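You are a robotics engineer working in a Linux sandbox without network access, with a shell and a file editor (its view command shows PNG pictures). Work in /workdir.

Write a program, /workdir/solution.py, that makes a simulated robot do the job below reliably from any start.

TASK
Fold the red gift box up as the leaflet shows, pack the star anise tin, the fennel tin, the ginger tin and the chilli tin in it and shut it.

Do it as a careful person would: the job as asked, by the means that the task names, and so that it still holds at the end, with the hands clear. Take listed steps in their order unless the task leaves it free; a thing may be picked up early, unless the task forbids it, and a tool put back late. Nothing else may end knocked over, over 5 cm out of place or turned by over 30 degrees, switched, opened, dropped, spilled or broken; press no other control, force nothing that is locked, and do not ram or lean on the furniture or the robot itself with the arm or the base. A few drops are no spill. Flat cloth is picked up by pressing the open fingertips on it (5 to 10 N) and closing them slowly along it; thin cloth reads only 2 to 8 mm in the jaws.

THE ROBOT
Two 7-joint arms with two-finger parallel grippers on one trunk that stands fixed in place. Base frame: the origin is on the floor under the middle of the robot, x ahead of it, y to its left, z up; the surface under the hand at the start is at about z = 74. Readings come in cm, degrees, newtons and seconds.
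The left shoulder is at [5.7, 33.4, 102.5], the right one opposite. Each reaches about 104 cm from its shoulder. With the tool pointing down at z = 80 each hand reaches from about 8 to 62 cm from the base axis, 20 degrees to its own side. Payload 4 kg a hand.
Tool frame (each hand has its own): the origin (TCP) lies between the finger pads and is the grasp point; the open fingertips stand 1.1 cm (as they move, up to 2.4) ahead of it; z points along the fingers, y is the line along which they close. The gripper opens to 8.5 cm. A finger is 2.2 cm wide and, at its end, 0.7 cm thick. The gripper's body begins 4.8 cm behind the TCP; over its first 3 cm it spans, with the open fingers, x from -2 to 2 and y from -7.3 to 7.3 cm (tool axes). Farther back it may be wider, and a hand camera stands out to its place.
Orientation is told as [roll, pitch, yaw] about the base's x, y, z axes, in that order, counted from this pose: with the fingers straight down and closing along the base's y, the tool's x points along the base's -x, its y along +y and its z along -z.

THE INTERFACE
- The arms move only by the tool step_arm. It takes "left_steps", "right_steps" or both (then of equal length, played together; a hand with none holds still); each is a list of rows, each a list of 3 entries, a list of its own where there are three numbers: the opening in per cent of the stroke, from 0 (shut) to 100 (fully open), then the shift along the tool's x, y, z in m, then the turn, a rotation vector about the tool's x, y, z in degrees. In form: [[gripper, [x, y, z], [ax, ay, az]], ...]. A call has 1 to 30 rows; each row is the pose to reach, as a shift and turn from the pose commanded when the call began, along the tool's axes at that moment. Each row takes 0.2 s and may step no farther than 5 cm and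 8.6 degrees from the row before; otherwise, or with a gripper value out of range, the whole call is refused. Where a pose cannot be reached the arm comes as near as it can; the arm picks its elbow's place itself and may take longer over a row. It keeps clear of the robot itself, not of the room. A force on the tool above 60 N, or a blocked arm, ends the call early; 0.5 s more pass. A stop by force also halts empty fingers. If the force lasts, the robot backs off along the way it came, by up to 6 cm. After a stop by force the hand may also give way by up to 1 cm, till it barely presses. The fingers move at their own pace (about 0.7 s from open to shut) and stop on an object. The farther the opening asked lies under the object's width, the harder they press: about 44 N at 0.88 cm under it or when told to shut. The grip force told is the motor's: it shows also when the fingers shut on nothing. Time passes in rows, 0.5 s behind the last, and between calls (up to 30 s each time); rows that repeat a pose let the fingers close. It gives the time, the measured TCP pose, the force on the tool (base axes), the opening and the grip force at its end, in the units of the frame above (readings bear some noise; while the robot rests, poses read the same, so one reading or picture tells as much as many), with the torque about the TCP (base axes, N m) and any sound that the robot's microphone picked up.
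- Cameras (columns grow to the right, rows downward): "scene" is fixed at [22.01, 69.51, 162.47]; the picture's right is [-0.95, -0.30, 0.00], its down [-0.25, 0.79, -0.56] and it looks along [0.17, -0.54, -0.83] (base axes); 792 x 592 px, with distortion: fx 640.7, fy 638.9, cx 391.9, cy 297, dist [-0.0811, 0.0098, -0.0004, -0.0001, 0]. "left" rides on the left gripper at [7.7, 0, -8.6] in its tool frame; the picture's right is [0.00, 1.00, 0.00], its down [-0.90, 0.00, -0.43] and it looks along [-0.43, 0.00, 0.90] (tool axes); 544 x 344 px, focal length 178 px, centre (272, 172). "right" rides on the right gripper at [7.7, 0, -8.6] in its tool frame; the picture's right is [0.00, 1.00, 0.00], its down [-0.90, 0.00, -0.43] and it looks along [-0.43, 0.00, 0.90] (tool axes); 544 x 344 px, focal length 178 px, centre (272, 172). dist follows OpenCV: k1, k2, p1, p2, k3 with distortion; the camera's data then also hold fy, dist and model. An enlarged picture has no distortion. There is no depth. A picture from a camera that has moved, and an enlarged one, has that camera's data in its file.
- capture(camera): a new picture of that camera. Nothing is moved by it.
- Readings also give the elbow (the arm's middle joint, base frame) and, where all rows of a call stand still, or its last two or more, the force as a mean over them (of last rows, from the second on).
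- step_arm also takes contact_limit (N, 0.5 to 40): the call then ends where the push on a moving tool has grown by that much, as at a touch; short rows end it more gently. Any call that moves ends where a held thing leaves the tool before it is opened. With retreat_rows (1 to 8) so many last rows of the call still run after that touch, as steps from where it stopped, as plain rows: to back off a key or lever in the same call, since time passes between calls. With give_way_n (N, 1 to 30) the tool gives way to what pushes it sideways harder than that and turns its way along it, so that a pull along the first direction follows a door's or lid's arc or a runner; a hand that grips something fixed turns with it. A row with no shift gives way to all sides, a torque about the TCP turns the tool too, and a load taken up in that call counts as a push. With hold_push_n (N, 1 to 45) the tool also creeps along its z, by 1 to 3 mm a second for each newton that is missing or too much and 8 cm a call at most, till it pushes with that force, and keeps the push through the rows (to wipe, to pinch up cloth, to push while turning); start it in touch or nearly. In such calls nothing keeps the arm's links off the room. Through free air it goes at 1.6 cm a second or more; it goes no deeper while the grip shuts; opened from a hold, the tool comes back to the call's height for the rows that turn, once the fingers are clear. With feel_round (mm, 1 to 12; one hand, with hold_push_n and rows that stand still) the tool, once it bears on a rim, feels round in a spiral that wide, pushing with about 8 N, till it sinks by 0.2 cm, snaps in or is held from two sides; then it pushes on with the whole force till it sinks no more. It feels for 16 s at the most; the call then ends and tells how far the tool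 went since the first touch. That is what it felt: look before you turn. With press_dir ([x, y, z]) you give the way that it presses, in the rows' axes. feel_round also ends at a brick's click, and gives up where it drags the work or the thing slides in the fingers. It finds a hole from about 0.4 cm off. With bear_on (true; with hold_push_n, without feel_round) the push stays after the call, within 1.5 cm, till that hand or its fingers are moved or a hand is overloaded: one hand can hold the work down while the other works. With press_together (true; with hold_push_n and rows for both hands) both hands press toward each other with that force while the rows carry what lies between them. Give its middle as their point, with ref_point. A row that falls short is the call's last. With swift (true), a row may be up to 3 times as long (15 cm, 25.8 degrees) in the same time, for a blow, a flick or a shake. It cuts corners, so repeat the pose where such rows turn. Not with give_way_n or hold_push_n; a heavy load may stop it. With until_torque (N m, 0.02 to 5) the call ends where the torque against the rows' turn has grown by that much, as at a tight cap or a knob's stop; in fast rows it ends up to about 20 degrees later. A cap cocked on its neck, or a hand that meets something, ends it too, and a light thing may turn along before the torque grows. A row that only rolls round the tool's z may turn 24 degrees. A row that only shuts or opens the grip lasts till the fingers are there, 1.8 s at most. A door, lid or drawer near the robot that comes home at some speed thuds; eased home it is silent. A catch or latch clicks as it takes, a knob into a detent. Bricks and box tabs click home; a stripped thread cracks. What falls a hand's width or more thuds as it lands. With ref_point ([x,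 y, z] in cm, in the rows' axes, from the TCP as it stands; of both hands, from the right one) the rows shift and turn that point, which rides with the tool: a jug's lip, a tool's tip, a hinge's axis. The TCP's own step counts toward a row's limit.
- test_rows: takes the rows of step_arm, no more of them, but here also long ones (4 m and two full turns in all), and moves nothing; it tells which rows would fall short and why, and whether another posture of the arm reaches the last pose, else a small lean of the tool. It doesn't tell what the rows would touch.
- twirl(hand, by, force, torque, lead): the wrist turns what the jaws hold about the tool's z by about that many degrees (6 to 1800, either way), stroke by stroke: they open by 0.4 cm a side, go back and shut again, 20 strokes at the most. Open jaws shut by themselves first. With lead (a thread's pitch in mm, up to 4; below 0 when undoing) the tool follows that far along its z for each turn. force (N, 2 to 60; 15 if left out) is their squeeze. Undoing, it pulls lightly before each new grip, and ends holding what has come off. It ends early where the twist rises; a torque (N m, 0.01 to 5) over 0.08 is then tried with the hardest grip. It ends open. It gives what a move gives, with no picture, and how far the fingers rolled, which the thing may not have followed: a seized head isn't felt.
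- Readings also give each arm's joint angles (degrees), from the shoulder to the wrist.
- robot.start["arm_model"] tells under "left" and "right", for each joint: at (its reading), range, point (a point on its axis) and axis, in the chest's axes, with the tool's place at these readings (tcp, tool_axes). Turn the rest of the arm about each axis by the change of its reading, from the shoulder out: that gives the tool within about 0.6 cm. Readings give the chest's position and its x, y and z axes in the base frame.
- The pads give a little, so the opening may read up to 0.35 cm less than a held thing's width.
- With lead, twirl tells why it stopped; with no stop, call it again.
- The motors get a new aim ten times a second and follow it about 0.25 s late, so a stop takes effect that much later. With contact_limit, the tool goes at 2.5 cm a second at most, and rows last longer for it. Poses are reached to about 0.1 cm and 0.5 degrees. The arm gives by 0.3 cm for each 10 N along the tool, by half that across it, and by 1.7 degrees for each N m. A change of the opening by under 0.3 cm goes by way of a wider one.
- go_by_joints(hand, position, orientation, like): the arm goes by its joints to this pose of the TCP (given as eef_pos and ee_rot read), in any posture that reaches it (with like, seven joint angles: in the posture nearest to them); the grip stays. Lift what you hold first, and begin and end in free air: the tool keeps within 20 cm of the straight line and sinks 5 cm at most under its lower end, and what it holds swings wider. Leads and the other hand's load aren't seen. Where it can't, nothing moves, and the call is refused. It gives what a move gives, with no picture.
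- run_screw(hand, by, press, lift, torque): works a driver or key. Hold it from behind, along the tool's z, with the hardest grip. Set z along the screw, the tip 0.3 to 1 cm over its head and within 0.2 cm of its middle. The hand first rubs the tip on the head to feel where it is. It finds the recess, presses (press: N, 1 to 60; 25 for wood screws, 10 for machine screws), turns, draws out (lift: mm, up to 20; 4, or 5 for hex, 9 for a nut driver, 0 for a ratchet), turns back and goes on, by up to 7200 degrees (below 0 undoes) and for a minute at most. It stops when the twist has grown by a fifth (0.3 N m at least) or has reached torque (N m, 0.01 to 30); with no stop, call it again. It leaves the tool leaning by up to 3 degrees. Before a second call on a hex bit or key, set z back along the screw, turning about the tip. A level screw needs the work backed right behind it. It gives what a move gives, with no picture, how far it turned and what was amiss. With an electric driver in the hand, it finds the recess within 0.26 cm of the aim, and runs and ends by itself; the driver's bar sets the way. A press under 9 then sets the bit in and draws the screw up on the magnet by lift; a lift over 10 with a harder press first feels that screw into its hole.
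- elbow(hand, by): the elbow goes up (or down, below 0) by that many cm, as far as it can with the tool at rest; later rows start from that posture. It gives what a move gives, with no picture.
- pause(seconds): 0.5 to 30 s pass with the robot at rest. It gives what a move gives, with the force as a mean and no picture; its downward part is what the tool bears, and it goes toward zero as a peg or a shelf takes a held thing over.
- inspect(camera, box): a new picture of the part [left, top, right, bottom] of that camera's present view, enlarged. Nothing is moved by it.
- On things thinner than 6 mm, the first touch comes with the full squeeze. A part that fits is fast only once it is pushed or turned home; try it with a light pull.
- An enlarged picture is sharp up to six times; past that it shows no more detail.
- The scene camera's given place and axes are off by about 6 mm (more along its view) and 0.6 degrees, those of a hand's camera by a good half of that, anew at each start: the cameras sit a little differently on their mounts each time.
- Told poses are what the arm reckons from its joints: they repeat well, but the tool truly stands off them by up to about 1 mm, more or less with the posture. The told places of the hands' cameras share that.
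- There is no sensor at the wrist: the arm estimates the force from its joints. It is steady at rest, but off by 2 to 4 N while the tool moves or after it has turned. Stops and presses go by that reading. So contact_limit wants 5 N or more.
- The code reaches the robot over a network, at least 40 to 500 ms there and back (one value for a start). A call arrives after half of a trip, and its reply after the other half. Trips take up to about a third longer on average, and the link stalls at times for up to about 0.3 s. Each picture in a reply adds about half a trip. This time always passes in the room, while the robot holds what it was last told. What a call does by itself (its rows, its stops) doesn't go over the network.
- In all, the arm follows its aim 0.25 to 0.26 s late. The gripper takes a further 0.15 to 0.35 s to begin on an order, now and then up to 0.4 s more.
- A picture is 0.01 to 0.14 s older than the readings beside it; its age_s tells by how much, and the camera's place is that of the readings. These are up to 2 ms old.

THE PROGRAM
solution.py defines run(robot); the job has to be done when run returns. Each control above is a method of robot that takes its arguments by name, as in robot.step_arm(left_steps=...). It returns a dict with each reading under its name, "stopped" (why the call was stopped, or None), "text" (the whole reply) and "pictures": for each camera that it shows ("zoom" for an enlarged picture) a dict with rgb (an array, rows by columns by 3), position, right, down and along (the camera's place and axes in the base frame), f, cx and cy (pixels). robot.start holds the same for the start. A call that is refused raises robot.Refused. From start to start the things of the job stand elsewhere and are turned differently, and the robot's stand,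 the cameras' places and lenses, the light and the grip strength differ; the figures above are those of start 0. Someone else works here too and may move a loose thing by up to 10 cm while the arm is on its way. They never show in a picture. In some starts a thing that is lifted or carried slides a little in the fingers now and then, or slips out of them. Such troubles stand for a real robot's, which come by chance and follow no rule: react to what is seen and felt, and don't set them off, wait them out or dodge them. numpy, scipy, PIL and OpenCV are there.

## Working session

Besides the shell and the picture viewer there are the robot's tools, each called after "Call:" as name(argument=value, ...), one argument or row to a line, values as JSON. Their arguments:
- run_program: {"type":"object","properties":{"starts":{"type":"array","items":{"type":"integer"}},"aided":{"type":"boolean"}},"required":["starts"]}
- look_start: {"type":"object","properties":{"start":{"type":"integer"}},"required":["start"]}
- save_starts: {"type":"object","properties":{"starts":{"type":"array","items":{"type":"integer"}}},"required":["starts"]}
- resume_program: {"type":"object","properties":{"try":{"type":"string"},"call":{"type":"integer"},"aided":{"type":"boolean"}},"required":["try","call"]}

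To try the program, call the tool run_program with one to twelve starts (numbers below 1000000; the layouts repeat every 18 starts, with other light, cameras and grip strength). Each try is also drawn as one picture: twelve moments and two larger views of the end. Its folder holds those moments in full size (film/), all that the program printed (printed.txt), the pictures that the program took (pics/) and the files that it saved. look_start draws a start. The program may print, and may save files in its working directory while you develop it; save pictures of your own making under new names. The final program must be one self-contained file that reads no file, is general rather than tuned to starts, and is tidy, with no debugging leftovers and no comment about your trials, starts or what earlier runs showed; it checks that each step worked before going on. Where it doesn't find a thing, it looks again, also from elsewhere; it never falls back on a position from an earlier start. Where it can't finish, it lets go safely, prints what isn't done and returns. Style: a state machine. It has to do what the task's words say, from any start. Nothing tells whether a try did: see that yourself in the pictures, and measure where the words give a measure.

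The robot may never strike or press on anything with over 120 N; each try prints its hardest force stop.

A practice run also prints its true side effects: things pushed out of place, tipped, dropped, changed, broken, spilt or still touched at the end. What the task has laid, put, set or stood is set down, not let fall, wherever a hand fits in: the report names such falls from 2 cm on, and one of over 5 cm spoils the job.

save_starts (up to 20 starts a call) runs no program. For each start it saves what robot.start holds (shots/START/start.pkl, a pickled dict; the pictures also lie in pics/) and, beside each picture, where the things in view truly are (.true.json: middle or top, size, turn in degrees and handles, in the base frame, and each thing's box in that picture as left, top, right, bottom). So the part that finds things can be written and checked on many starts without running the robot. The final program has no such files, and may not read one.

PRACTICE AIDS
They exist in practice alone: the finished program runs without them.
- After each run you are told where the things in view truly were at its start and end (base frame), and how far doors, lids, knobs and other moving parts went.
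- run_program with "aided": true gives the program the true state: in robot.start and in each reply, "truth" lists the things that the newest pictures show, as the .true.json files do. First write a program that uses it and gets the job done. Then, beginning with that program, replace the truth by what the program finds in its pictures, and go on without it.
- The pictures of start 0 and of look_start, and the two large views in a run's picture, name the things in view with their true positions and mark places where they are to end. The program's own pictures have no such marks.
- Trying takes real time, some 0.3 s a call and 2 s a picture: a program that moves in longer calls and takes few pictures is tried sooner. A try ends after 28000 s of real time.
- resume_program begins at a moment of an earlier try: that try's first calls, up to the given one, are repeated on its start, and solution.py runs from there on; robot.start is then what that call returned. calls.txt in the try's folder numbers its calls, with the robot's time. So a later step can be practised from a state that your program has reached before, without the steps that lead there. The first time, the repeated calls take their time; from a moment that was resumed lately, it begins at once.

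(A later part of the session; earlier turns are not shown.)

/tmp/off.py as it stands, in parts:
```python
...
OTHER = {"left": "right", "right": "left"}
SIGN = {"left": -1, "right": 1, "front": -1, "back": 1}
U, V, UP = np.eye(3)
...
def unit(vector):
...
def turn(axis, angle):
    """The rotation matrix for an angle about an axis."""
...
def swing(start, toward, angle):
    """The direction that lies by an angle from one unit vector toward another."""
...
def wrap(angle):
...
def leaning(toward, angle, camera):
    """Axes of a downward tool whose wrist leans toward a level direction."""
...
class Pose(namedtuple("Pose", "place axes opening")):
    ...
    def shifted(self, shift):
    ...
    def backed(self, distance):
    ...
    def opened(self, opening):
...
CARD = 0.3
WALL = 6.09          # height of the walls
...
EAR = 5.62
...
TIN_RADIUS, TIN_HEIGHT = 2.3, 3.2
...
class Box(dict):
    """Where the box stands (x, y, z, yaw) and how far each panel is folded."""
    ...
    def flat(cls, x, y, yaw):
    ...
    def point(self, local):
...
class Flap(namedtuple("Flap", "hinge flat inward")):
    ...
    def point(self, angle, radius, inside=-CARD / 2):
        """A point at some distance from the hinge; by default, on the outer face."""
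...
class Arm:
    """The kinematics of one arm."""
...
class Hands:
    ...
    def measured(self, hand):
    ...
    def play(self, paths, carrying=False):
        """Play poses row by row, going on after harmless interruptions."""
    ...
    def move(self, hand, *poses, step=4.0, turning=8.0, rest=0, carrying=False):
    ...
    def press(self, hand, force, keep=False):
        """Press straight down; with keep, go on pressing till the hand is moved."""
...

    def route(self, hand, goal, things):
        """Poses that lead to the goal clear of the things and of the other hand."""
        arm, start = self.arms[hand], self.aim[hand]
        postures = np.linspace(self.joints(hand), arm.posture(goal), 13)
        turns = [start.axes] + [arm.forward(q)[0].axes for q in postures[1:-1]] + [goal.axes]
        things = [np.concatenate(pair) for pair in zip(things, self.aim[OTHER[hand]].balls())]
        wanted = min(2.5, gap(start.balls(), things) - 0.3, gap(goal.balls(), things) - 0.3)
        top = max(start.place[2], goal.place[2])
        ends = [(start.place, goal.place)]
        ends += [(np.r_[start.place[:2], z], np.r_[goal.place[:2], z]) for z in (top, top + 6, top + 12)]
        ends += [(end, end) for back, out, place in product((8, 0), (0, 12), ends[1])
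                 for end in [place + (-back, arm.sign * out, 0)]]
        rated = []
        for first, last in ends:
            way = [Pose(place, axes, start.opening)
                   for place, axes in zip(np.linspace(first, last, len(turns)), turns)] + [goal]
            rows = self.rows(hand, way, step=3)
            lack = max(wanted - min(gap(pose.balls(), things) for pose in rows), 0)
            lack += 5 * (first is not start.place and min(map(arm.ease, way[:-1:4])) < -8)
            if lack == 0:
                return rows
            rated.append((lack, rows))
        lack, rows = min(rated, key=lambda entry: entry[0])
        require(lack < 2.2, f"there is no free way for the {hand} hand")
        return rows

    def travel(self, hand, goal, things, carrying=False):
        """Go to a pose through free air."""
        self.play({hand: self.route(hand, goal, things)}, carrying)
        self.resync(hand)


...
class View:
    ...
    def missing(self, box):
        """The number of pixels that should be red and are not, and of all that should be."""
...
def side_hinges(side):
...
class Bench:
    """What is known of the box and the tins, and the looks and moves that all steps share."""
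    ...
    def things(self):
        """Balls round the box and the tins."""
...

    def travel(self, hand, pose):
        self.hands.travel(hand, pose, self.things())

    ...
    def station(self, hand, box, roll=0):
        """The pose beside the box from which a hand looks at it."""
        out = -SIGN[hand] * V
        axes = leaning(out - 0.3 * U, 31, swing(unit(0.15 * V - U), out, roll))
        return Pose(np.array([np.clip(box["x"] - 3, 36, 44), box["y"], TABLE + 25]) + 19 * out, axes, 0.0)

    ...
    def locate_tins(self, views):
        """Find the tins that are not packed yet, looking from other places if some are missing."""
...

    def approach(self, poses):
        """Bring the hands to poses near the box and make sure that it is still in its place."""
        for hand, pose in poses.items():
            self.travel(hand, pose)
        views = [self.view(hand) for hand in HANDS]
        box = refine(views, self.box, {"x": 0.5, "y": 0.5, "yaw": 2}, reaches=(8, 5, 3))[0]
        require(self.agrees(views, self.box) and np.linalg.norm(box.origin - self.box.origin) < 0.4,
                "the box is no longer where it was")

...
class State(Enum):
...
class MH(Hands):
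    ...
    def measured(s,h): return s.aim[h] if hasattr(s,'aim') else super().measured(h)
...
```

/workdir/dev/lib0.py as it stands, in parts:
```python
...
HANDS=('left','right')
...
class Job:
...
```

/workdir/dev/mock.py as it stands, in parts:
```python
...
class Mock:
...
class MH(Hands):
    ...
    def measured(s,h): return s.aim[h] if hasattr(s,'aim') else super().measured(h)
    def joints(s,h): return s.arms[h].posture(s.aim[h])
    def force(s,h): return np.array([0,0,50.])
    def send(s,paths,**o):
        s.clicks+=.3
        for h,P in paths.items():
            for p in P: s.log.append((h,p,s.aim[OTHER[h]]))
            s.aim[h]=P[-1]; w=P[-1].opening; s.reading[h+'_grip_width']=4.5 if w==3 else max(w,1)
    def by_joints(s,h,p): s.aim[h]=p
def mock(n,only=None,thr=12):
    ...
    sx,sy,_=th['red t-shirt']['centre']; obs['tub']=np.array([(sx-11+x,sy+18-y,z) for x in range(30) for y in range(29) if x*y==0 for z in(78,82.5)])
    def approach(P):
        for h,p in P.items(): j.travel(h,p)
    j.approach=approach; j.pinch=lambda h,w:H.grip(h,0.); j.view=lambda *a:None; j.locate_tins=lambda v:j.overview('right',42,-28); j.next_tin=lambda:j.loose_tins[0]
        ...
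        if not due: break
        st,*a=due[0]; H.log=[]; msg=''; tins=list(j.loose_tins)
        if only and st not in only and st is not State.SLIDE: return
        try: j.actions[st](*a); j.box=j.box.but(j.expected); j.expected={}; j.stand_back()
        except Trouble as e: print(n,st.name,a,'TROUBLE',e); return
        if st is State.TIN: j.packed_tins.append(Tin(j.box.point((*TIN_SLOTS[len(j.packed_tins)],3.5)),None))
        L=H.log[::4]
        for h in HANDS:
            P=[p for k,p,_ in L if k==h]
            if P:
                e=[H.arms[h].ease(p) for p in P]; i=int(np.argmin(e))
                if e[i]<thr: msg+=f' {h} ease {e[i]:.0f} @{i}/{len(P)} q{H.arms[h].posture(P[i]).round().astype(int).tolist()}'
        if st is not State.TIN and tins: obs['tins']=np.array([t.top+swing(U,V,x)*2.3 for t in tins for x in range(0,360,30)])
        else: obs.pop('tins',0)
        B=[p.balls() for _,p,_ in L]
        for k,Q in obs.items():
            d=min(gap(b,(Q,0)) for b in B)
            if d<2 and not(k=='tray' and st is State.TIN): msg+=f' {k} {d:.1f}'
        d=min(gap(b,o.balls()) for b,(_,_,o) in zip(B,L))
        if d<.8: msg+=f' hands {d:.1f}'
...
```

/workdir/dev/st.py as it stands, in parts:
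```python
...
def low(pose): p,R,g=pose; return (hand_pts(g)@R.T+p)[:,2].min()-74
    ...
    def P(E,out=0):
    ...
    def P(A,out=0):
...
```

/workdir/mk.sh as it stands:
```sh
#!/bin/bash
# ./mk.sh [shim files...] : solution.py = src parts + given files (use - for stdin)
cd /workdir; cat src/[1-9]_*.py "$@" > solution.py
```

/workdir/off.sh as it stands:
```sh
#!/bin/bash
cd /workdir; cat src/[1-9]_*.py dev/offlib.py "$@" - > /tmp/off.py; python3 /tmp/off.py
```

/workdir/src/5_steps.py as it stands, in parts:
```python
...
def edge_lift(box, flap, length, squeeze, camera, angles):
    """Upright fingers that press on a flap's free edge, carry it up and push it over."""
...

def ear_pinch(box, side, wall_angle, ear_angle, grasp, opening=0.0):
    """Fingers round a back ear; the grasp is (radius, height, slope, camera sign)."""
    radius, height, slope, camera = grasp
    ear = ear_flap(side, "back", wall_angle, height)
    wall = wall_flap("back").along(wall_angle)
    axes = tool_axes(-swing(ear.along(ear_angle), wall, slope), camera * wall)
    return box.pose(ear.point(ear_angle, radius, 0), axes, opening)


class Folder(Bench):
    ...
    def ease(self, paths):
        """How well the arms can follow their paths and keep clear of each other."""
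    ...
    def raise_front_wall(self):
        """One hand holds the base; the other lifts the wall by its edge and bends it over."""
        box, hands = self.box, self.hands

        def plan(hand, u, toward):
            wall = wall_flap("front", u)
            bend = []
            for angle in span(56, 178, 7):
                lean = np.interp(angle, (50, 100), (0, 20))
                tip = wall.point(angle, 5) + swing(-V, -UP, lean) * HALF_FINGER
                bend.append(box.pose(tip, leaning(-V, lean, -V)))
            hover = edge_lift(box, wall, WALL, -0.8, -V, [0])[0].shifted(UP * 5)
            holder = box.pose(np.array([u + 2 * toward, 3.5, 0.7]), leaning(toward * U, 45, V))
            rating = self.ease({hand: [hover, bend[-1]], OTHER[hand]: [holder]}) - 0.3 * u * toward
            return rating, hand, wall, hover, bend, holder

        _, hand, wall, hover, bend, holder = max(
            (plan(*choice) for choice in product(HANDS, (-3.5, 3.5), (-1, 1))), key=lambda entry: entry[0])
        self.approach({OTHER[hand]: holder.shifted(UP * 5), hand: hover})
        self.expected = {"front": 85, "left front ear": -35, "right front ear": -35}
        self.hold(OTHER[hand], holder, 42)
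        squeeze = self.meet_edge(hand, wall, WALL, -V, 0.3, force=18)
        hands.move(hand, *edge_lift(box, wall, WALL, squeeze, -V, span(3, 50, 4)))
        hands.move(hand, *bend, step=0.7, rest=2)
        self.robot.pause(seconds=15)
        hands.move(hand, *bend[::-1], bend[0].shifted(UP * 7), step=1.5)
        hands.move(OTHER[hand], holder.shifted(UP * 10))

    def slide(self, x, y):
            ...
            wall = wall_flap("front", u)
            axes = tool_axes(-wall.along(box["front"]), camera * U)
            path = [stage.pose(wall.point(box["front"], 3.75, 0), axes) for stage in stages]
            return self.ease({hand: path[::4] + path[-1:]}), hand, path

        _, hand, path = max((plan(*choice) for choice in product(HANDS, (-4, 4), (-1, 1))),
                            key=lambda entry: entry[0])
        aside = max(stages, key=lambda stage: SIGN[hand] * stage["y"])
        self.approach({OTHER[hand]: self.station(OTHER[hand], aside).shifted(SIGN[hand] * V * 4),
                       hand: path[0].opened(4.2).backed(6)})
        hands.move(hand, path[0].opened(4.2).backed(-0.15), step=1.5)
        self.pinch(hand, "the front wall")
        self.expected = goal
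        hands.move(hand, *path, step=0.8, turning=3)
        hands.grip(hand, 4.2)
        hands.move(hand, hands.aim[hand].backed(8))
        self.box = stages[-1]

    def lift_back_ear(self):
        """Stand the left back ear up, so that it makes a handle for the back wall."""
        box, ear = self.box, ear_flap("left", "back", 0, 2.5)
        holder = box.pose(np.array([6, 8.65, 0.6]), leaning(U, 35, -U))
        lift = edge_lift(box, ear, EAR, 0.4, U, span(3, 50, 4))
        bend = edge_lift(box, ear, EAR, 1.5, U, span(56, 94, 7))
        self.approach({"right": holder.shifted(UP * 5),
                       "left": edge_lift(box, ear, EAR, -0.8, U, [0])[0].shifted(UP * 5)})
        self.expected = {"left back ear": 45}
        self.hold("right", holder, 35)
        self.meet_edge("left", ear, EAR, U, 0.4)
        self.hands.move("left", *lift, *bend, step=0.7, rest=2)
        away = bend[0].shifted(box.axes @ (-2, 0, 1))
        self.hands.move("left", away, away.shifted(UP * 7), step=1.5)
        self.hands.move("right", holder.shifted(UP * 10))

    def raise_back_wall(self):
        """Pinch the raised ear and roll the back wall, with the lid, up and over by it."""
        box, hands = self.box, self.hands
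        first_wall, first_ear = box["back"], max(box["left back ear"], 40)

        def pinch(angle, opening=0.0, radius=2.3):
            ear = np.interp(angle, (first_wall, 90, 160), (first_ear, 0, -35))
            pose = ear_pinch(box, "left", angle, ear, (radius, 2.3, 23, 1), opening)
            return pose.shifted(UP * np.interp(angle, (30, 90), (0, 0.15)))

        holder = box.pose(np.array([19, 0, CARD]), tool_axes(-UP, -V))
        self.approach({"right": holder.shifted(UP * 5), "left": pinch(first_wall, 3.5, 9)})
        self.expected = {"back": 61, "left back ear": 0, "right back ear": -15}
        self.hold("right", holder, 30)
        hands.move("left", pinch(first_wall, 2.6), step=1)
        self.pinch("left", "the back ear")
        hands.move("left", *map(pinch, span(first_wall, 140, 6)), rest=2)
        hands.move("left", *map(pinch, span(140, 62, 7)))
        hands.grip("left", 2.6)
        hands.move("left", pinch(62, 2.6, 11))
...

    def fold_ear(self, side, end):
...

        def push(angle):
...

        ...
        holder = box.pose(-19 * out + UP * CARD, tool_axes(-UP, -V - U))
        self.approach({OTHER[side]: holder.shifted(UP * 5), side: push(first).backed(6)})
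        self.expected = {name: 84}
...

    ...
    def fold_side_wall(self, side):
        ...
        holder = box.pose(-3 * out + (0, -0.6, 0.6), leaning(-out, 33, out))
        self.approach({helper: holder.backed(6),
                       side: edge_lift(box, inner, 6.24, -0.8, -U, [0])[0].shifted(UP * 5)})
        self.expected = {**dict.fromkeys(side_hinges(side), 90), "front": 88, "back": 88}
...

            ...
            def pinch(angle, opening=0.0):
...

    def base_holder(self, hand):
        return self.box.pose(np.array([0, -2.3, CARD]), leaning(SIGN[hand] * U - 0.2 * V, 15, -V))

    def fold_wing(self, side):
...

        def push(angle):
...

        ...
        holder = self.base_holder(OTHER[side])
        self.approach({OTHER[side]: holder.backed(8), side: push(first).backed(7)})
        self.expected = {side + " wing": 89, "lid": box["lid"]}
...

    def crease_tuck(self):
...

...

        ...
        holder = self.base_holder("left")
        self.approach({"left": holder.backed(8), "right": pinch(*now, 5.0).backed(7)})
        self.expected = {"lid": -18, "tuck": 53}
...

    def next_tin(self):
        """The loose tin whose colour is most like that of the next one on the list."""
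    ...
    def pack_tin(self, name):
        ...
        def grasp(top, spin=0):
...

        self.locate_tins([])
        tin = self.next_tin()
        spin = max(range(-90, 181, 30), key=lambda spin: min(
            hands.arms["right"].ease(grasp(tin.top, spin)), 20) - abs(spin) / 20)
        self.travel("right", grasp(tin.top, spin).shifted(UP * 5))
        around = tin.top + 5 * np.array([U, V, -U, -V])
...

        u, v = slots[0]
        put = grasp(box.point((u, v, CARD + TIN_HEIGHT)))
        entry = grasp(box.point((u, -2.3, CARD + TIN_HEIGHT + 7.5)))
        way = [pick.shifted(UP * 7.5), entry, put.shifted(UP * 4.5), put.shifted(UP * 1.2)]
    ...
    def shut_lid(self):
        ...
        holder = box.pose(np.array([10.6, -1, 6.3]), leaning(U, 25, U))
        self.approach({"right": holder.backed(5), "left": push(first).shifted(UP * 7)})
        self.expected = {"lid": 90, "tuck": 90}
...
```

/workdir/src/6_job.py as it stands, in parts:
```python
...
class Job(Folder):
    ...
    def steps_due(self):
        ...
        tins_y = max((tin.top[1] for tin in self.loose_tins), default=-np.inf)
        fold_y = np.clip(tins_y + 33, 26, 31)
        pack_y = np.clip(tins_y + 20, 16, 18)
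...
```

```bash
cd /workdir; python3 - <<'E'
s=open('dev/mock.py').read()
s=s.replace("    def by_joints(s,h,p)","    def press(s,h,f,keep=False): s.move(h,s.aim[h].shifted(-UP*.9))\n    def by_joints(s,h,p)")
open('dev/mock.py','w').write(s)
E
time ./off.sh dev/mock.py <<'E'
mock(2); mock(6)
E
```

```text
2 FRONT_WALL [] 173  left ease 10 @7/16 q[-27, 43, -2, 135, -71, 44, 87] right ease 10 @27/28 q[33, 8, -1, 119, -34, 37, 165]
2 BACK_WALL [] 151  left ease 1 @16/28 q[-49, 65, -1, 97, -37, 79, -174]
2 EAR ['left', 'front'] 168  left ease 1 @10/33 q[-55, 61, -1, 110, -33, 69, 174]
2 EAR ['right', 'front'] 168  right ease -1 @19/33 q[23, 60, -3, 122, -117, 60, -176]
2 SIDE_WALL ['right'] 364  left ease 11 @21/30 q[-6, 40, 0, 89, -1, 66, -164] right ease 9 @17/61 q[19, 51, -3, 118, -102, 44, 166]
2 SIDE_WALL ['left'] 281  left ease -5 @30/61 q[-2, 26, 0, 119, 2, 35, -180]
2 SLIDE [44, 16] 93  right ease 3 @16/17 q[25, 11, -1, 114, -37, 39, 172]
2 WING ['left'] 167  right ease 3 @0/10 q[25, 11, -1, 114, -37, 39, 172]
2 WING ['right'] 123  left ease -3 @3/11 q[10, 9, 0, 110, -17, 57, 178] right ease 3 @19/20 q[25, 11, -1, 114, -37, 39, 172]
2 TUCK [] 162  left ease -3 @3/12 q[10, 9, 0, 110, -17, 57, 178] right ease 4 @18/29 q[52, 36, 9, 99, 43, 2, -171]
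2 TIN ['star anise'] 159  right ease 3 @0/36 q[25, 11, -1, 114, -37, 39, 172]
2 TIN ['fennel'] 166  right ease 3 @38/39 q[25, 11, -1, 114, -37, 39, 172]
2 TIN ['ginger'] 158  right ease 0 @27/37 q[51, 33, 0, 103, -1, 34, -175]
2 TIN ['chilli'] 161  right ease 3 @0/38 q[25, 11, -1, 114, -37, 39, 172]
2 LID [] 211  left ease 3 @22/33 q[36, 21, 3, 134, 51, 13, -172] right ease 3 @0/20 q[25, 11, -1, 114, -37, 39, 172]
6 BACK_WALL [] 151  left ease 1 @16/28 q[-52, 66, -1, 93, -34, 82, -174]
6 EAR ['left', 'front'] 168  left ease 3 @10/33 q[-57, 62, -1, 105, -30, 73, 172]
6 EAR ['left', 'back'] 163  left ease 11 @16/31 q[-19, 34, -11, 130, -64, 3, 164]
6 EAR ['right', 'front'] 168  right ease -4 @19/33 q[28, 60, -4, 120, -120, 59, -179]
6 EAR ['right', 'back'] 117  tub 1.2
6 SIDE_WALL ['right'] 364  right ease 11 @17/61 q[23, 52, -3, 115, -104, 43, 164] tins 2.0
6 SIDE_WALL ['left'] 281  left ease -5 @45/61 q[-6, 34, 0, 122, 7, 24, 180]
6 SLIDE [44, 16] 93  right ease 3 @16/17 q[25, 11, -1, 114, -37, 39, 172]
6 WING ['left'] 167  right ease 3 @0/10 q[25, 11, -1, 114, -37, 39, 172]
6 WING ['right'] 123  left ease -3 @3/11 q[10, 9, 0, 110, -17, 57, 178] right ease 3 @19/20 q[25, 11, -1, 114, -37, 39, 172]
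6 TUCK [] 162  left ease -3 @3/12 q[10, 9, 0, 110, -17, 57, 178] right ease 4 @18/29 q[52, 36, 9, 99, 43, 2, -171]
6 TIN ['star anise'] 172  right ease 3 @0/39 q[25, 11, -1, 114, -37, 39, 172]
6 TIN ['fennel'] 170  right ease 3 @39/40 q[25, 11, -1, 114, -37, 39, 172]
6 TIN ['ginger'] 172  right ease 3 @0/39 q[25, 11, -1, 114, -37, 39, 172]
6 TIN ['chilli'] 158  right ease 3 @36/37 q[25, 11, -1, 114, -37, 39, 172]
6 LID [] 211  left ease 3 @22/33 q[36, 21, 3, 134, 51, 13, -172] right ease 3 @0/20 q[25, 11, -1, 114, -37, 39, 172]
real	0m19.296s
user	0m15.952s
sys	0m3.408s
```

```bash
cd /workdir; cat > ed.py <<'E'
def sub(f,a,b,n=1):
    import glob
    p=glob.glob('/workdir/src/'+f+'*')[0] if '/' not in f else f; s=open(p).read()
    assert s.count(a)>=1 and (n==0 or s.count(a)==n),(f,a[:60],s.count(a))
    open(p,'w').write(s.replace(a,b))
def cut(f,a,z,b):
    "replace from a up to (not including) z"
    import glob
    p=glob.glob('/workdir/src/'+f+'*')[0] if '/' not in f else f; s=open(p).read()
    assert s.count(a)==1,(f,a[:60],s.count(a)); i=s.index(a); k=s.index(z,i+1)
    open(p,'w').write(s[:i]+b+s[k:])
E
python3 - <<'E'
from ed import *
sub('2','''    def route(self, hand, goal, things):
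        """Poses that lead to the goal clear of the things and of the other hand."""
        arm, start = self.arms[hand], self.aim[hand]
        postures = np.linspace(self.joints(hand), arm.posture(goal), 13)
''','''    def route(self, hand, goal, things, later):
        """Poses that lead to the goal clear of the things and of the other hand.

        The wrist turns the way round that leaves it free to go on to a later pose.
        """
        arm, start = self.arms[hand], self.aim[hand]
        posture, roll = arm.posture(goal), arm.posture(later)[6]
        posture[6] = roll + wrap(posture[6] - roll)
        postures = np.linspace(self.joints(hand), posture, 13)
''')
sub('2','''things, carrying=False):
        """Go to a pose through free air."""
        self.play({hand: self.route(hand, goal, things)}, carrying)''','''things, later=None):
        """Go to a pose through free air."""
        self.play({hand: self.route(hand, goal, things, later or goal)})''')
sub('4','''    def travel(self, hand, pose):
        self.hands.travel(hand, pose, self.things())''','''    def travel(self, hand, pose, later=None):
        self.hands.travel(hand, pose, self.things(), later)''')
sub('4','''    def approach(self, poses):''','''    def approach(self, *moves):''')
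sub('4','''        for hand, pose in poses.items():
            self.travel(hand, pose)''','''        for move in moves:
            self.travel(*move)''')
sub('4','''swing(unit(0.15 * V - U), out, roll))''','''turn(UP, SIGN[hand] * (roll - 7) - 15) @ -U)''')
import re
p='src/5_steps.py'; s=open(p).read()
s=s.replace('self.approach({OTHER[hand]: holder.shifted(UP * 5), hand: hover})','self.approach((OTHER[hand], holder.shifted(UP * 5)), (hand, hover))')
s=s.replace('''self.approach({OTHER[hand]: self.station(OTHER[hand], aside).shifted(SIGN[hand] * V * 4),
                       hand: path[0].opened(4.2).backed(6)})''','''self.approach((OTHER[hand], self.station(OTHER[hand], aside).shifted(SIGN[hand] * V * 4)),
                      (hand, path[0].opened(4.2).backed(6), path[len(path) // 2]))''')
s=s.replace('''self.approach({"right": holder.shifted(UP * 5),
                       "left": edge_lift(box, ear, EAR, -0.8, U, [0])[0].shifted(UP * 5)})''','''self.approach(("right", holder.shifted(UP * 5)), ("left", over_edge(box, ear, EAR, U)))''')
s=s.replace('''self.approach({"right": holder.shifted(UP * 5), "left": pinch(first_wall, 3.5, 9)})''','''self.approach(("right", holder.shifted(UP * 5)), ("left", pinch(first_wall, 3.5, 9), pinch(70)))''')
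s=s.replace('''self.approach({OTHER[side]: holder.shifted(UP * 5), side: push(first).backed(6)})''','''self.approach((OTHER[side], holder.shifted(UP * 5)), (side, push(first).backed(6), push(90)))''')
s=s.replace('''self.approach({helper: holder.backed(6),
                       side: edge_lift(box, inner, 6.24, -0.8, -U, [0])[0].shifted(UP * 5)})''','''self.approach((helper, holder.backed(6)), (side, over_edge(box, inner, 6.24, -U)))''')
s=s.replace('''self.approach({OTHER[side]: holder.backed(8), side: push(first).backed(7)})''','''self.approach((OTHER[side], holder.backed(8)), (side, push(first).backed(7)))''')
s=s.replace('''self.approach({"left": holder.backed(8), "right": pinch(*now, 5.0).backed(7)})''','''self.approach(("left", holder.backed(8)), ("right", pinch(*now, 5.0).backed(7)))''')
s=s.replace('''self.approach({"right": holder.backed(5), "left": push(first).shifted(UP * 7)})''','''self.approach(("right", holder.backed(5)), ("left", push(first).shifted(UP * 7)))''')
s=s.replace("hover = edge_lift(box, wall, WALL, -0.8, -V, [0])[0].shifted(UP * 5)","hover = over_edge(box, wall, WALL, -V)")
s=s.replace('''def ear_pinch(''','''def over_edge(box, flap, length, camera):
    return edge_lift(box, flap, length, -0.8, camera, [0])[0].shifted(UP * 5)


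def ear_pinch(''')
s=s.replace("leaning(SIGN[hand] * U - 0.2 * V, 15, -V))","leaning(out - 0.2 * V, 15, out / 2 - V if hand == \"left\" else -V))").replace('''    def base_holder(self, hand):
''','''    def base_holder(self, hand):
        out = SIGN[hand] * U
''')
s=s.replace('''        self.locate_tins([])
        tin = self.next_tin()
        spin = max(range(-90, 181, 30), key=lambda spin: min(
            hands.arms["right"].ease(grasp(tin.top, spin)), 20) - abs(spin) / 20)
''','''        def handiness(spin):
            arm, pose = hands.arms["right"], grasp(tin.top, spin)
            return min(arm.ease(pose), 15) - abs(arm.posture(pose)[6] - arm.posture(put)[6]) / 20

        u, v = slots[0]
        put = grasp(box.point((u, v, CARD + TIN_HEIGHT)))
        self.locate_tins([])
        tin = self.next_tin()
        spin = max(range(0, 360, 20), key=handiness)
''').replace('''        u, v = slots[0]
        put = grasp(box.point((u, v, CARD + TIN_HEIGHT)))
        entry''','''        entry''')
open(p,'w').write(s)
sub('dev/mock.py','''    def approach(P):
        for h,p in P.items(): j.travel(h,p)''','''    def approach(*P):
        for m in P: j.travel(*m)
        H.mark=len(H.log)''')
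sub('dev/mock.py','''            P=[p for k,p,_ in L if k==h]
            if P:
                e=[H.arms[h].ease(p) for p in P]; i=int(np.argmin(e))
''','''            P=[p for k,p,_ in L if k==h]; A=H.arms[h]
            if P:
                q7=np.unwrap([A.posture(p)[6] for p in P],period=360)
                if np.abs(q7).max()>178: msg+=f' {h} q7 {q7.min():.0f}..{q7.max():.0f}'
                A.low[6],A.high[6]=-300,300; e=[A.ease(p) for p in P]; i=int(np.argmin(e)); A.low[6],A.high[6]=-175,175
''')
sub('dev/mock.py',"def joints(s,h): return s.arms[h].posture(s.aim[h])","""q7={'left':0,'right':0}
    def joints(s,h):
        q=s.arms[h].posture(s.aim[h]); q[6]=s.q7[h]+wrap(q[6]-s.q7[h]); return q""")
sub('dev/mock.py',"            s.aim[h]=P[-1];","            for p in P[::8]+P[-1:]: s.aim[h]=p; s.q7={**s.q7,h:s.joints(h)[6]}\n            s.aim[h]=P[-1];")
E
export OMP_NUM_THREADS=1 OPENBLAS_NUM_THREADS=1; time ./off.sh dev/mock.py <<'E'
for n in(2,6,0,5,12): mock(n)
for n in(1,3,4,7,8,9,10,11,13,14,15,16,17): mock(n,(State.FRONT_WALL,State.HANDLE,State.BACK_WALL))
E
```

```text
2 FRONT_WALL [] 173  left ease 10 @7/16 q[-27, 43, -2, 135, -71, 44, 87]
2 BACK_WALL [] 151  left q7 -106..224
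2 EAR ['right', 'front'] 124  right q7 49..195 right ease 10 @4/22 q[29, 59, -3, 135, -127, 68, -165]
2 SIDE_WALL ['left'] 281  left q7 -196..-23
2 TIN ['ginger'] 166  right ease 9 @25/39 q[25, 31, 0, 136, 6, 22, 9]
2 LID [] 211  left ease 11 @22/33 q[36, 21, 3, 134, 51, 13, -172]
6 BACK_WALL [] 151  left q7 -105..223
6 EAR ['right', 'front'] 124  right q7 46..191
6 EAR ['right', 'back'] 117  tub 1.2
6 SIDE_WALL ['right'] 364  tins 2.0
6 SIDE_WALL ['left'] 282  left q7 -191..-23
6 LID [] 211  left ease 11 @22/33 q[36, 21, 3, 134, 51, 13, -172]
0 BACK_WALL [] 151  left q7 -106..219
0 EAR ['right', 'front'] 124  right q7 49..195 right ease 10 @4/22 q[29, 59, -3, 135, -127, 68, -165] tray 2.0 tins 1.8
0 EAR ['right', 'back'] 117  tub 1.3
0 SIDE_WALL ['right'] 364  tray 1.7
0 SIDE_WALL ['left'] 281  left q7 -195..-23
0 LID [] 211  left ease 11 @22/33 q[36, 21, 3, 134, 50, 13, -172]
5 BACK_WALL [] 151  left q7 -107..215
5 EAR ['right', 'front'] 124  right q7 49..195 right ease 10 @4/22 q[29, 59, -3, 135, -127, 68, -165]
5 SIDE_WALL ['left'] 281  left q7 -196..-23
5 LID [] 211  left ease 11 @22/33 q[36, 21, 3, 134, 51, 13, -172]
12 BACK_WALL [] 151  left q7 -107..215
12 EAR ['right', 'front'] 124  right q7 49..195 right ease 10 @4/22 q[29, 59, -3, 135, -127, 68, -165]
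12 EAR ['right', 'back'] 117  tub -0.5
12 SIDE_WALL ['left'] 281  left q7 -196..-23
12 LID [] 211  left ease 11 @22/33 q[36, 21, 3, 134, 51, 13, -172]
1 BACK_WALL [] 151  left q7 -107..215
3 BACK_WALL [] 151  left q7 -106..218
4 BACK_WALL [] 151  left q7 -107..215
7 BACK_WALL [] 151  left q7 -106..222
8 BACK_WALL [] 151  left q7 -107..215
9 BACK_WALL [] 151  left q7 -106..223
10 BACK_WALL [] 151  left q7 -106..220
11 FRONT_WALL [] 245  right q7 40..179
11 BACK_WALL [] 151  left q7 -106..220
13 BACK_WALL [] 151  left q7 -106..217
14 BACK_WALL [] 151  left q7 -106..222
15 BACK_WALL [] 151  left q7 -107..215
16 BACK_WALL [] 151  left q7 -106..222
17 BACK_WALL [] 151  left q7 -106..220
real	1m35.964s
user	1m30.342s
sys	0m5.409s
```

```bash
cd /workdir; grep -hE "^(100|140|153|posture)" runs/02[2-6]*/printed.txt runs/047*/printed.txt| cut -c1-150 | tail; ./off.sh dev/mock.py <<'E'
A=Arm(Mock(2).start,'left')
for c in((36,22),(33,26)):
  box=Box.flat(*c,-90)
  for B in(0,30,60,90,115,140): print(c,B,A.posture(ear_pinch(box,'left',B,np.interp(B,(0,90,160),(45,0,-35)),(2.3,2.3,23,1))).round())
E
```

```text
100 [-0.32  2.39  2.01] [-59.9, 71.5, -29.7, 94.5, -21.0, 66.6, 155.6] B=98.4 lbe=-5.0 L=-0.1 F=84.4
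100 [-0.27  2.97  1.25] [-60.2, 71.7, -30.3, 94.7, -20.5, 66.1, 155.0] lbe=-5.2 rbe=0.2
100 [0.39 3.3  1.65] [-60.1, 71.8, -30.1, 94.2, -20.6, 66.8, 155.0] lbe=-5.1
140 [1.04 1.59 1.71] [-75.9, 78.8, -58.9, 104.4, 14.7, 52.0, 163.6] lbe=-25.0
(36, 22) 0 [-24.  62.  -1.  81. -26.  82.  47.]
(36, 22) 30 [-35.  59.  -1.  96. -38.  72.  91.]
(36, 22) 60 [-41.  63.  -1.  98. -44.  75. 132.]
(36, 22) 90 [-42.  66.  -1.  96. -44.  79. 166.]
(36, 22) 115 [ -42.   64.   -1.   98.  -43.   76. -167.]
(36, 22) 140 [ -42.   58.   -1.  106.  -45.   66. -138.]
(33, 26) 0 [-29.  61.  -1.  83. -22.  82.  51.]
(33, 26) 30 [-40.  59.  -1.  96. -34.  73.  93.]
(33, 26) 60 [-47.  64.  -1.  97. -39.  77. 132.]
(33, 26) 90 [-48.  67.  -1.  94. -38.  81. 166.]
(33, 26) 115 [ -47.   64.   -1.   96.  -37.   78. -166.]
(33, 26) 140 [ -48.   58.   -1.  105.  -39.   69. -137.]
```

```bash
cd /workdir; python3 - <<'E'
from ed import *
sub('6','np.clip(tins_y + 33, 26, 31)','np.clip(tins_y + 34, 28.5, 31)')
E
cat > dev/shim.py <<'E'


# ===== dev shim =====
import pickle, builtins, time, traceback
np.set_printoptions(precision=2,suppress=True,linewidth=200)
_log=open('log.txt','w'); _rec=[]; _th={}; _J=[]; _n=[0]; STOP_AFTER=None; MAX_TROUBLE=4
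def print(*a):
    builtins.print(*a,file=_log,flush=True)
    if str(a[0]).startswith(('Trying','Giving','The box is')):
        builtins.print(str(a[0])[:150]); _rec.append({'trouble':a})
        if sum('trouble' in r for r in _rec)>MAX_TROUBLE: raise SystemExit
def _tn(k):
    return 'red gift box '+{'front':'front wall','back':'back wall','tuck':'tuck flap'}.get(k,k).replace('outer','outer wall').replace('inner','inner wall').replace(' top',' wall top').replace('wing','lid wing')
def _ab(k): return ''.join(w[0] for w in k.split()) if ' ' in k else k[0].upper()
def _truth():
    t={k:_th[_tn(k)]['now'] for k in HINGES if _tn(k) in _th}
    if 'red gift box' in _th:
        x=_th['red gift box']; t.update(x=x['centre'][0],y=x['centre'][1],yaw=x['yaw'])
        for k,o in(('back',0),('lid',0),('front',180),('left outer',90),('right outer',-90)):
            if _tn(k) in _th: a=_th[_tn(k)]['axis']; t['yaw']=x['yaw']+float(np.clip(wrap(np.degrees(np.arctan2(a[1],a[0]))-o-x['yaw']),-.5,.5)); break
    return t
def _ts(): return ' '.join(f"{k if k in PLACE else _ab(k)}={v:.{1 if k in PLACE else 0}f}" for k,v in _truth().items() if abs(v)>2 and not(_J and any(k in side_hinges(s) for s in _J[0].locked)))
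def _tins(): return {k[:2]:(*x['centre'],x['tilt']) for k,x in _th.items() if k.endswith(' tin')}
class Spy:
    def __init__(s,r): s.r=r; s.start=r.start; s.Refused=r.Refused
    def __getattr__(s,name):
        def call(**k):
            _n[0]+=1; r=getattr(s.r,name)(**k); t=r.get('truth',[]); t=t['things'] if isinstance(t,dict) else t
            if name not in('capture','inspect'): _th.clear()
            _th.update({x['name']:x for x in t})
            if name in('step_arm','go_by_joints'):
                h=k.get('hand') or ('left' if 'left_steps' in k else 'right'); fs=[f for f in traceback.extract_stack() if f.name not in('call','send','play','move','travel','grip','by_joints')][-1]
                print('  .',_n[0],name[0],h[0],fs.name,fs.lineno,'F',np.round(r.get(h+'_mean force',r[h+'_force'])).astype(int),'w',r[h+'_grip_width'],r[h+'_grip_force'],_ts(),_tins() if 'tin' in fs.name else '','q',np.round(r[h+'_joint angles']).astype(int).tolist())
                for l in r['text'].split('\n'):
                    if not l.startswith(('left_','right_','time_s','chest','stops so')) and 'joints allow' not in l: print('  !',_n[0],fs.name,l[:200])
            return r
        return call
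_view=Bench.view
def view(s,hand,points=None):
    v=_view(s,hand,points); v.meta=dict(hand=hand,n=_n[0],place=v.told_place,f=v.focal,poses=[tuple(s.hands.measured(h)) for h in HANDS]); return v
Bench.view=view
def _state(s): return dict(box=s.box and dict(s.box),expected=dict(s.expected),locked=set(s.locked),mounts={h:m.tolist() for h,m in s.mounts.items()},far_limit=s.far_limit and float(s.far_limit),loose_tins=[[np.asarray(x).tolist() for x in t] for t in s.loose_tins],packed_tins=[[np.asarray(x).tolist() for x in t] for t in s.packed_tins])
def _note(kind,views,**k): _rec.append(dict(kind=kind,n=_n[0],views=[v.meta for v in views],state=_state(_J[0]),truth=_truth(),tins=_tins(),**k))
_refine=refine
def refine(views,box,spreads,*a,**k):
    b,sh=_refine(views,box,spreads,*a,**k); t=_truth(); kind=traceback.extract_stack()[-2].name; _note(kind,views,got=dict(b)); m=sum(v.missing(b) for v in views)
    print(' ',kind,_n[0],f'share {sh:.2f} miss {m[0]:.0f}/{m[1]:.0f} err',np.array([b[k]-t.get(k,np.nan) for k in PLACE]),' '.join(f'{_ab(k)}:{b[k]:.0f}/{t[k]:.0f}' for k in HINGES if k in t and abs(b[k]-t[k])>2.5 and kind!='approach'),'|',_ts() if kind=='fit' else '',(np.array(a[0]).ravel(),round(b['z'],2)) if a else '')
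    return b,sh
_ft=find_tins
def find_tins(views,*a,**k):
    T=_ft(views,*a,**k); P=np.array(list(_tins().values())).reshape(-1,4); _note('tins',views,args=a)
    print('  tins',_n[0],len(T),cdist([t.top[:2] for t in T],P[:,:2]).min(1) if len(P) and T else ''); return T
def run(robot,state=None,n0=0):
    if state: robot.start['arm_model']=state.pop('arm_model'); robot.start.update({'chest position':[0,0,102.47],'chest axes':np.eye(3)}); _n[0]=n0
    j=Job(Spy(robot)); _J.append(j); t0=time.time()
    if state:
        j.__dict__.update(state); j.box=Box(j.box); j.mounts={h:np.array(m) for h,m in j.mounts.items()}
        j.loose_tins,j.packed_tins=([Tin(np.array(t[0]),np.array(t[1],np.float32),*t[2:]) for t in T] for T in(j.loose_tins,j.packed_tins))
        for h in HANDS:
            if j.hands.aim[h].opening<.1: j.hands.aim[h]=j.hands.aim[h].opened(0.)
    def wrapd(st,f):
        def g(*a):
            if st is not State.LOOK:
                print('STEP',st.name,*a,'call',_n[0],'t',j.hands.reading['time_s']); _rec.append(dict(kind='step',step=st.name,args=a,n=_n[0],state=_state(j)))
                if st.name==STOP_AFTER: raise SystemExit
            f(*a)
        return g
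    j.actions={st:wrapd(st,f) for st,f in j.actions.items()}
    try: j.run()
    except SystemExit: pass
    finally: print('END',_ts(),_tins(),'real',round(time.time()-t0),'cpu',round(time.process_time())); pickle.dump(_rec,open('rec.pkl','wb'))
E
./mk.sh dev/shim.py
```

```text
(no output)
```

Call:
run_program(
  starts=[2,3],
  aided=true,
)

```text
start 2: the program ran to its end; ended at 1076 s after 404 calls; force stops 0; side effects: none; picture: runs/058_start2/film.png
truly, at the start (base frame, cm): red gift box middle [33.5, 16.3, 74.1], turned -82.0 degrees; star anise tin middle [32.7, -30.1, 76.0], turned -170.0 degrees; red gift box inside top [33.9, 16.3, 74.3], turned -82.0 degrees; fennel tin middle [38.6, -25.1, 76.0], turned -145.0 degrees; ginger tin middle [27.6, -24.2, 76.0], turned -120.0 degrees; chilli tin middle [33.6, -19.2, 76.0], turned -95.0 degrees; red gift box right lid wing middle [53.3, 7.5, 74.1], turned to 0.0 degrees (shut 90.0, open 0.0); red gift box right back ear middle [44.3, 5.0, 74.1], turned to 0.0 degrees (shut 90.0, open 0.0); red gift box lid middle [51.6, 18.9, 74.1], turned to -0.0 degrees (shut 90.0, open 0.0); red gift box tuck flap middle [60.2, 20.1, 74.1], turned to -0.0 degrees (shut 90.0, open 0.0); red gift box back wall middle [42.6, 17.6, 74.1], turned to -0.0 degrees (shut 90.0, open 0.0); leaflet middle [77.8, 21.2, 87.3], turned -85.0 degrees; red t-shirt middle [63.8, -33.2, 78.8], its own corners (two of the hem, then the upper outer ends) [[73.2, -32.4, 74.7], [62.8, -35.1, 74.6], [71.9, -20.3, 75.6], [70.7, -39.2, 74.5]], the middle of its top edge [52.8, -30.0, 74.9], 12% lying open; red gift box right outer wall middle [35.4, 3.0, 74.1], turned to 0.0 degrees (shut 90.0, open 0.0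); red gift box right wall top middle [35.9, -0.3, 74.1], turned to 0.0 degrees (shut 90.0, open 0.0); spice tray middle [33.1, -24.6, 74.6], turned -140.0 degrees
truly, at the end (base frame, cm): red gift box middle [44.0, 16.2, 74.1], turned -91.0 degrees; red gift box right wall top middle [43.9, 6.2, 80.3], turned to 89.0 degrees (shut 90.0, open 0.0); red gift box left wall top middle [44.1, 26.2, 80.2], turned to 92.0 degrees (shut 90.0, open 0.0); red gift box right lid wing middle [43.9, 7.1, 77.8], turned to 91.1 degrees (shut 90.0, open 0.0); red gift box right front ear middle [40.3, 6.2, 77.2], turned to 89.5 degrees (shut 90.0, open 0.0); red gift box right outer wall middle [43.9, 5.9, 77.2], turned to 89.5 degrees (shut 90.0, open 0.0); red gift box left lid wing middle [44.1, 25.5, 77.8], turned to 89.0 degrees (shut 90.0, open 0.0); red gift box left front ear middle [40.6, 26.3, 77.2], turned to 89.5 degrees (shut 90.0, open 0.0); red gift box left outer wall middle [44.1, 26.6, 77.2], turned to 89.6 degrees (shut 90.0, open 0.0); red gift box left inner wall middle [44.1, 25.9, 77.2], turned to 87.4 degrees (shut 90.0, open 0.0); red gift box lid middle [44.0, 16.2, 80.1], turned to 90.5 degrees (shut 90.0, open 0.0); red gift box tuck flap middle [38.1, 16.3, 77.2], turned to 89.0 degrees (shut 90.0, open 0.0); red gift box front wall middle [37.7, 16.3, 77.2], turned to 87.1 degrees (shut 90.0, open 0.0); red gift box back wall middle [50.1, 16.2, 77.2], turned to 91.2 degrees (shut 90.0, open 0.0); spice tray middle [33.1, -24.6, 74.6], turned -140.0 degrees; leaflet middle [77.8, 21.2, 87.3], turned -85.0 degrees
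truly, parts that move: red gift box right lid wing turns from 90 (shut) to 0 (open) degrees: 0 at the start, -13.8 to 163.8 on the way, 91.1 at the end; red gift box right back ear turns from 90 (shut) to 0 (open) degrees: 0 at the start, -2.3 to 155.8 on the way, 89.6 at the end; red gift box lid turns from 90 (shut) to 0 (open) degrees: -0 at the start, -41.5 to 90.5 on the way, 90.5 at the end; red gift box tuck flap turns from 90 (shut) to 0 (open) degrees: -0 at the start, -0 to 111.1 on the way, 89 at the end; red gift box back wall turns from 90 (shut) to 0 (open) degrees: -0 at the start, -0 to 91.3 on the way, 91.2 at the end; red gift box right outer wall turns from 90 (shut) to 0 (open) degrees: 0 at the start, -4.5 to 90.4 on the way, 89.5 at the end; red gift box right wall top turns from 90 (shut) to 0 (open) degrees: 0 at the start, -0.7 to 97.8 on the way, 89 at the end; red gift box left lid wing turns from 90 (shut) to 0 (open) degrees: 0 at the start, 0 to 163.3 on the way, 89 at the end
The box is folded, packed and shut.

start 3: the program ran to its end; ended at 235 s after 89 calls; force stops 0; side effects: gift box is still touched; picture: runs/058_start3/film.png
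truly, at the start (base frame, cm): red gift box middle [47.7, 26.7, 74.1], turned 35.0 degrees; star anise tin middle [42.5, -29.5, 76.0], turned -118.0 degrees; red gift box inside top [47.5, 27.0, 74.3], turned 35.0 degrees; fennel tin middle [42.1, -21.7, 76.0], turned -93.0 degrees; ginger tin middle [34.7, -29.8, 76.0], turned -68.0 degrees; chilli tin middle [34.4, -22.0, 76.0], turned -43.0 degrees; red gift box front wall middle [53.0, 19.2, 74.1], turned to 0.0 degrees (shut 90.0, open 0.0); red gift box left front ear middle [42.5, 12.0, 74.1], turned to -0.0 degrees (shut 90.0, open 0.0); red gift box left outer wall middle [36.7, 19.0, 74.1], turned to 0.0 degrees (shut 90.0, open 0.0); red gift box right front ear middle [63.3, 26.6, 74.1], turned to -0.0 degrees (shut 90.0, open 0.0); red gift box left wall top middle [34.0, 17.1, 74.1], turned to 0.0 degrees (shut 90.0, open 0.0); red gift box right outer wall middle [58.7, 34.4, 74.1], turned to 0.0 degrees (shut 90.0, open 0.0); red gift box back wall middle [42.4, 34.2, 74.1], turned to -0.0 degrees (shut 90.0, open 0.0); red t-shirt middle [63.8, -28.2, 78.8], its own corners (two of the hem, then the upper outer ends) [[73.2, -27.4, 74.7], [62.8, -30.1, 74.6], [71.9, -15.3, 75.6], [70.7, -34.2, 74.5]], the middle of its top edge [52.8, -25.0, 74.9], 12% lying open; red gift box left inner wall middle [31.2, 15.2, 74.1], turned to 0.0 degrees (shut 90.0, open 0.0); red gift box right wall top middle [61.5, 36.3, 74.1], turned to 0.0 degrees (shut 90.0, open 0.0)
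truly, at the end (base frame, cm): red gift box middle [44.6, 24.5, 74.1], turned 35.0 degrees; star anise tin middle [42.5, -29.5, 76.0], turned -118.0 degrees; red gift box inside top [44.4, 24.9, 74.3], turned 35.0 degrees; fennel tin middle [42.1, -21.7, 76.0], turned -93.0 degrees; ginger tin middle [34.7, -29.8, 76.0], turned -68.0 degrees; chilli tin middle [34.4, -22.0, 76.0], turned -43.0 degrees; red gift box back wall middle [39.4, 32.1, 74.2], turned to 0.1 degrees (shut 90.0, open 0.0); red gift box front wall middle [49.9, 17.0, 74.2], turned to 0.2 degrees (shut 90.0, open 0.0); red gift box left front ear middle [39.3, 9.8, 74.2], turned to 0.0 degrees (shut 90.0, open 0.0); red gift box right outer wall middle [55.6, 32.2, 74.2], turned to 0.1 degrees (shut 90.0, open 0.0); red gift box right back ear middle [49.9, 39.2, 74.2], turned to 0.0 degrees (shut 90.0, open 0.0); red gift box left outer wall middle [33.6, 16.9, 74.2], turned to 0.0 degrees (shut 90.0, open 0.0); red gift box left back ear middle [29.0, 24.7, 74.2], turned to 0.0 degrees (shut 90.0, open 0.0); red gift box lid middle [34.2, 39.5, 74.2], turned to -0.1 degrees (shut 90.0, open 0.0); red gift box right wall top middle [58.4, 34.1, 74.2], turned to -0.0 degrees (shut 90.0, open 0.0); red gift box left wall top middle [30.8, 15.0, 74.2], turned to -0.0 degrees (shut 90.0, open 0.0)
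truly, parts that move: red gift box front wall turns from 90 (shut) to 0 (open) degrees: 0 at the start, 0 to 0.2 on the way, 0.2 at the end; red gift box left front ear turns from 90 (shut) to 0 (open) degrees: -0 at the start, -0 to -0 on the way, 0 at the end; red gift box left outer wall turns from 90 (shut) to 0 (open) degrees: 0 at the start, 0 to 0.1 on the way, 0 at the end; red gift box right front ear turns from 90 (shut) to 0 (open) degrees: -0 at the start, -0 to -0 on the way, 0 at the end; red gift box left wall top turns from 90 (shut) to 0 (open) degrees: 0 at the start, 0 to 0 on the way, -0 at the end; red gift box right outer wall turns from 90 (shut) to 0 (open) degrees: 0 at the start, 0 to 0.2 on the way, 0.1 at the end; red gift box back wall turns from 90 (shut) to 0 (open) degrees: -0 at the start, -0 to 0.1 on the way, 0.1 at the end; red gift box left inner wall turns from 90 (shut) to 0 (open) degrees: 0 at the start, 0 to 0 on the way, -0 at the end
Trying to raise the front wall: the box is not held
Trying to raise the front wall: the box is not held
Trying to raise the front wall: the box is not held
Trying to raise the front wall: the box is not held
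Trying to raise the front wall: the box is not held
```

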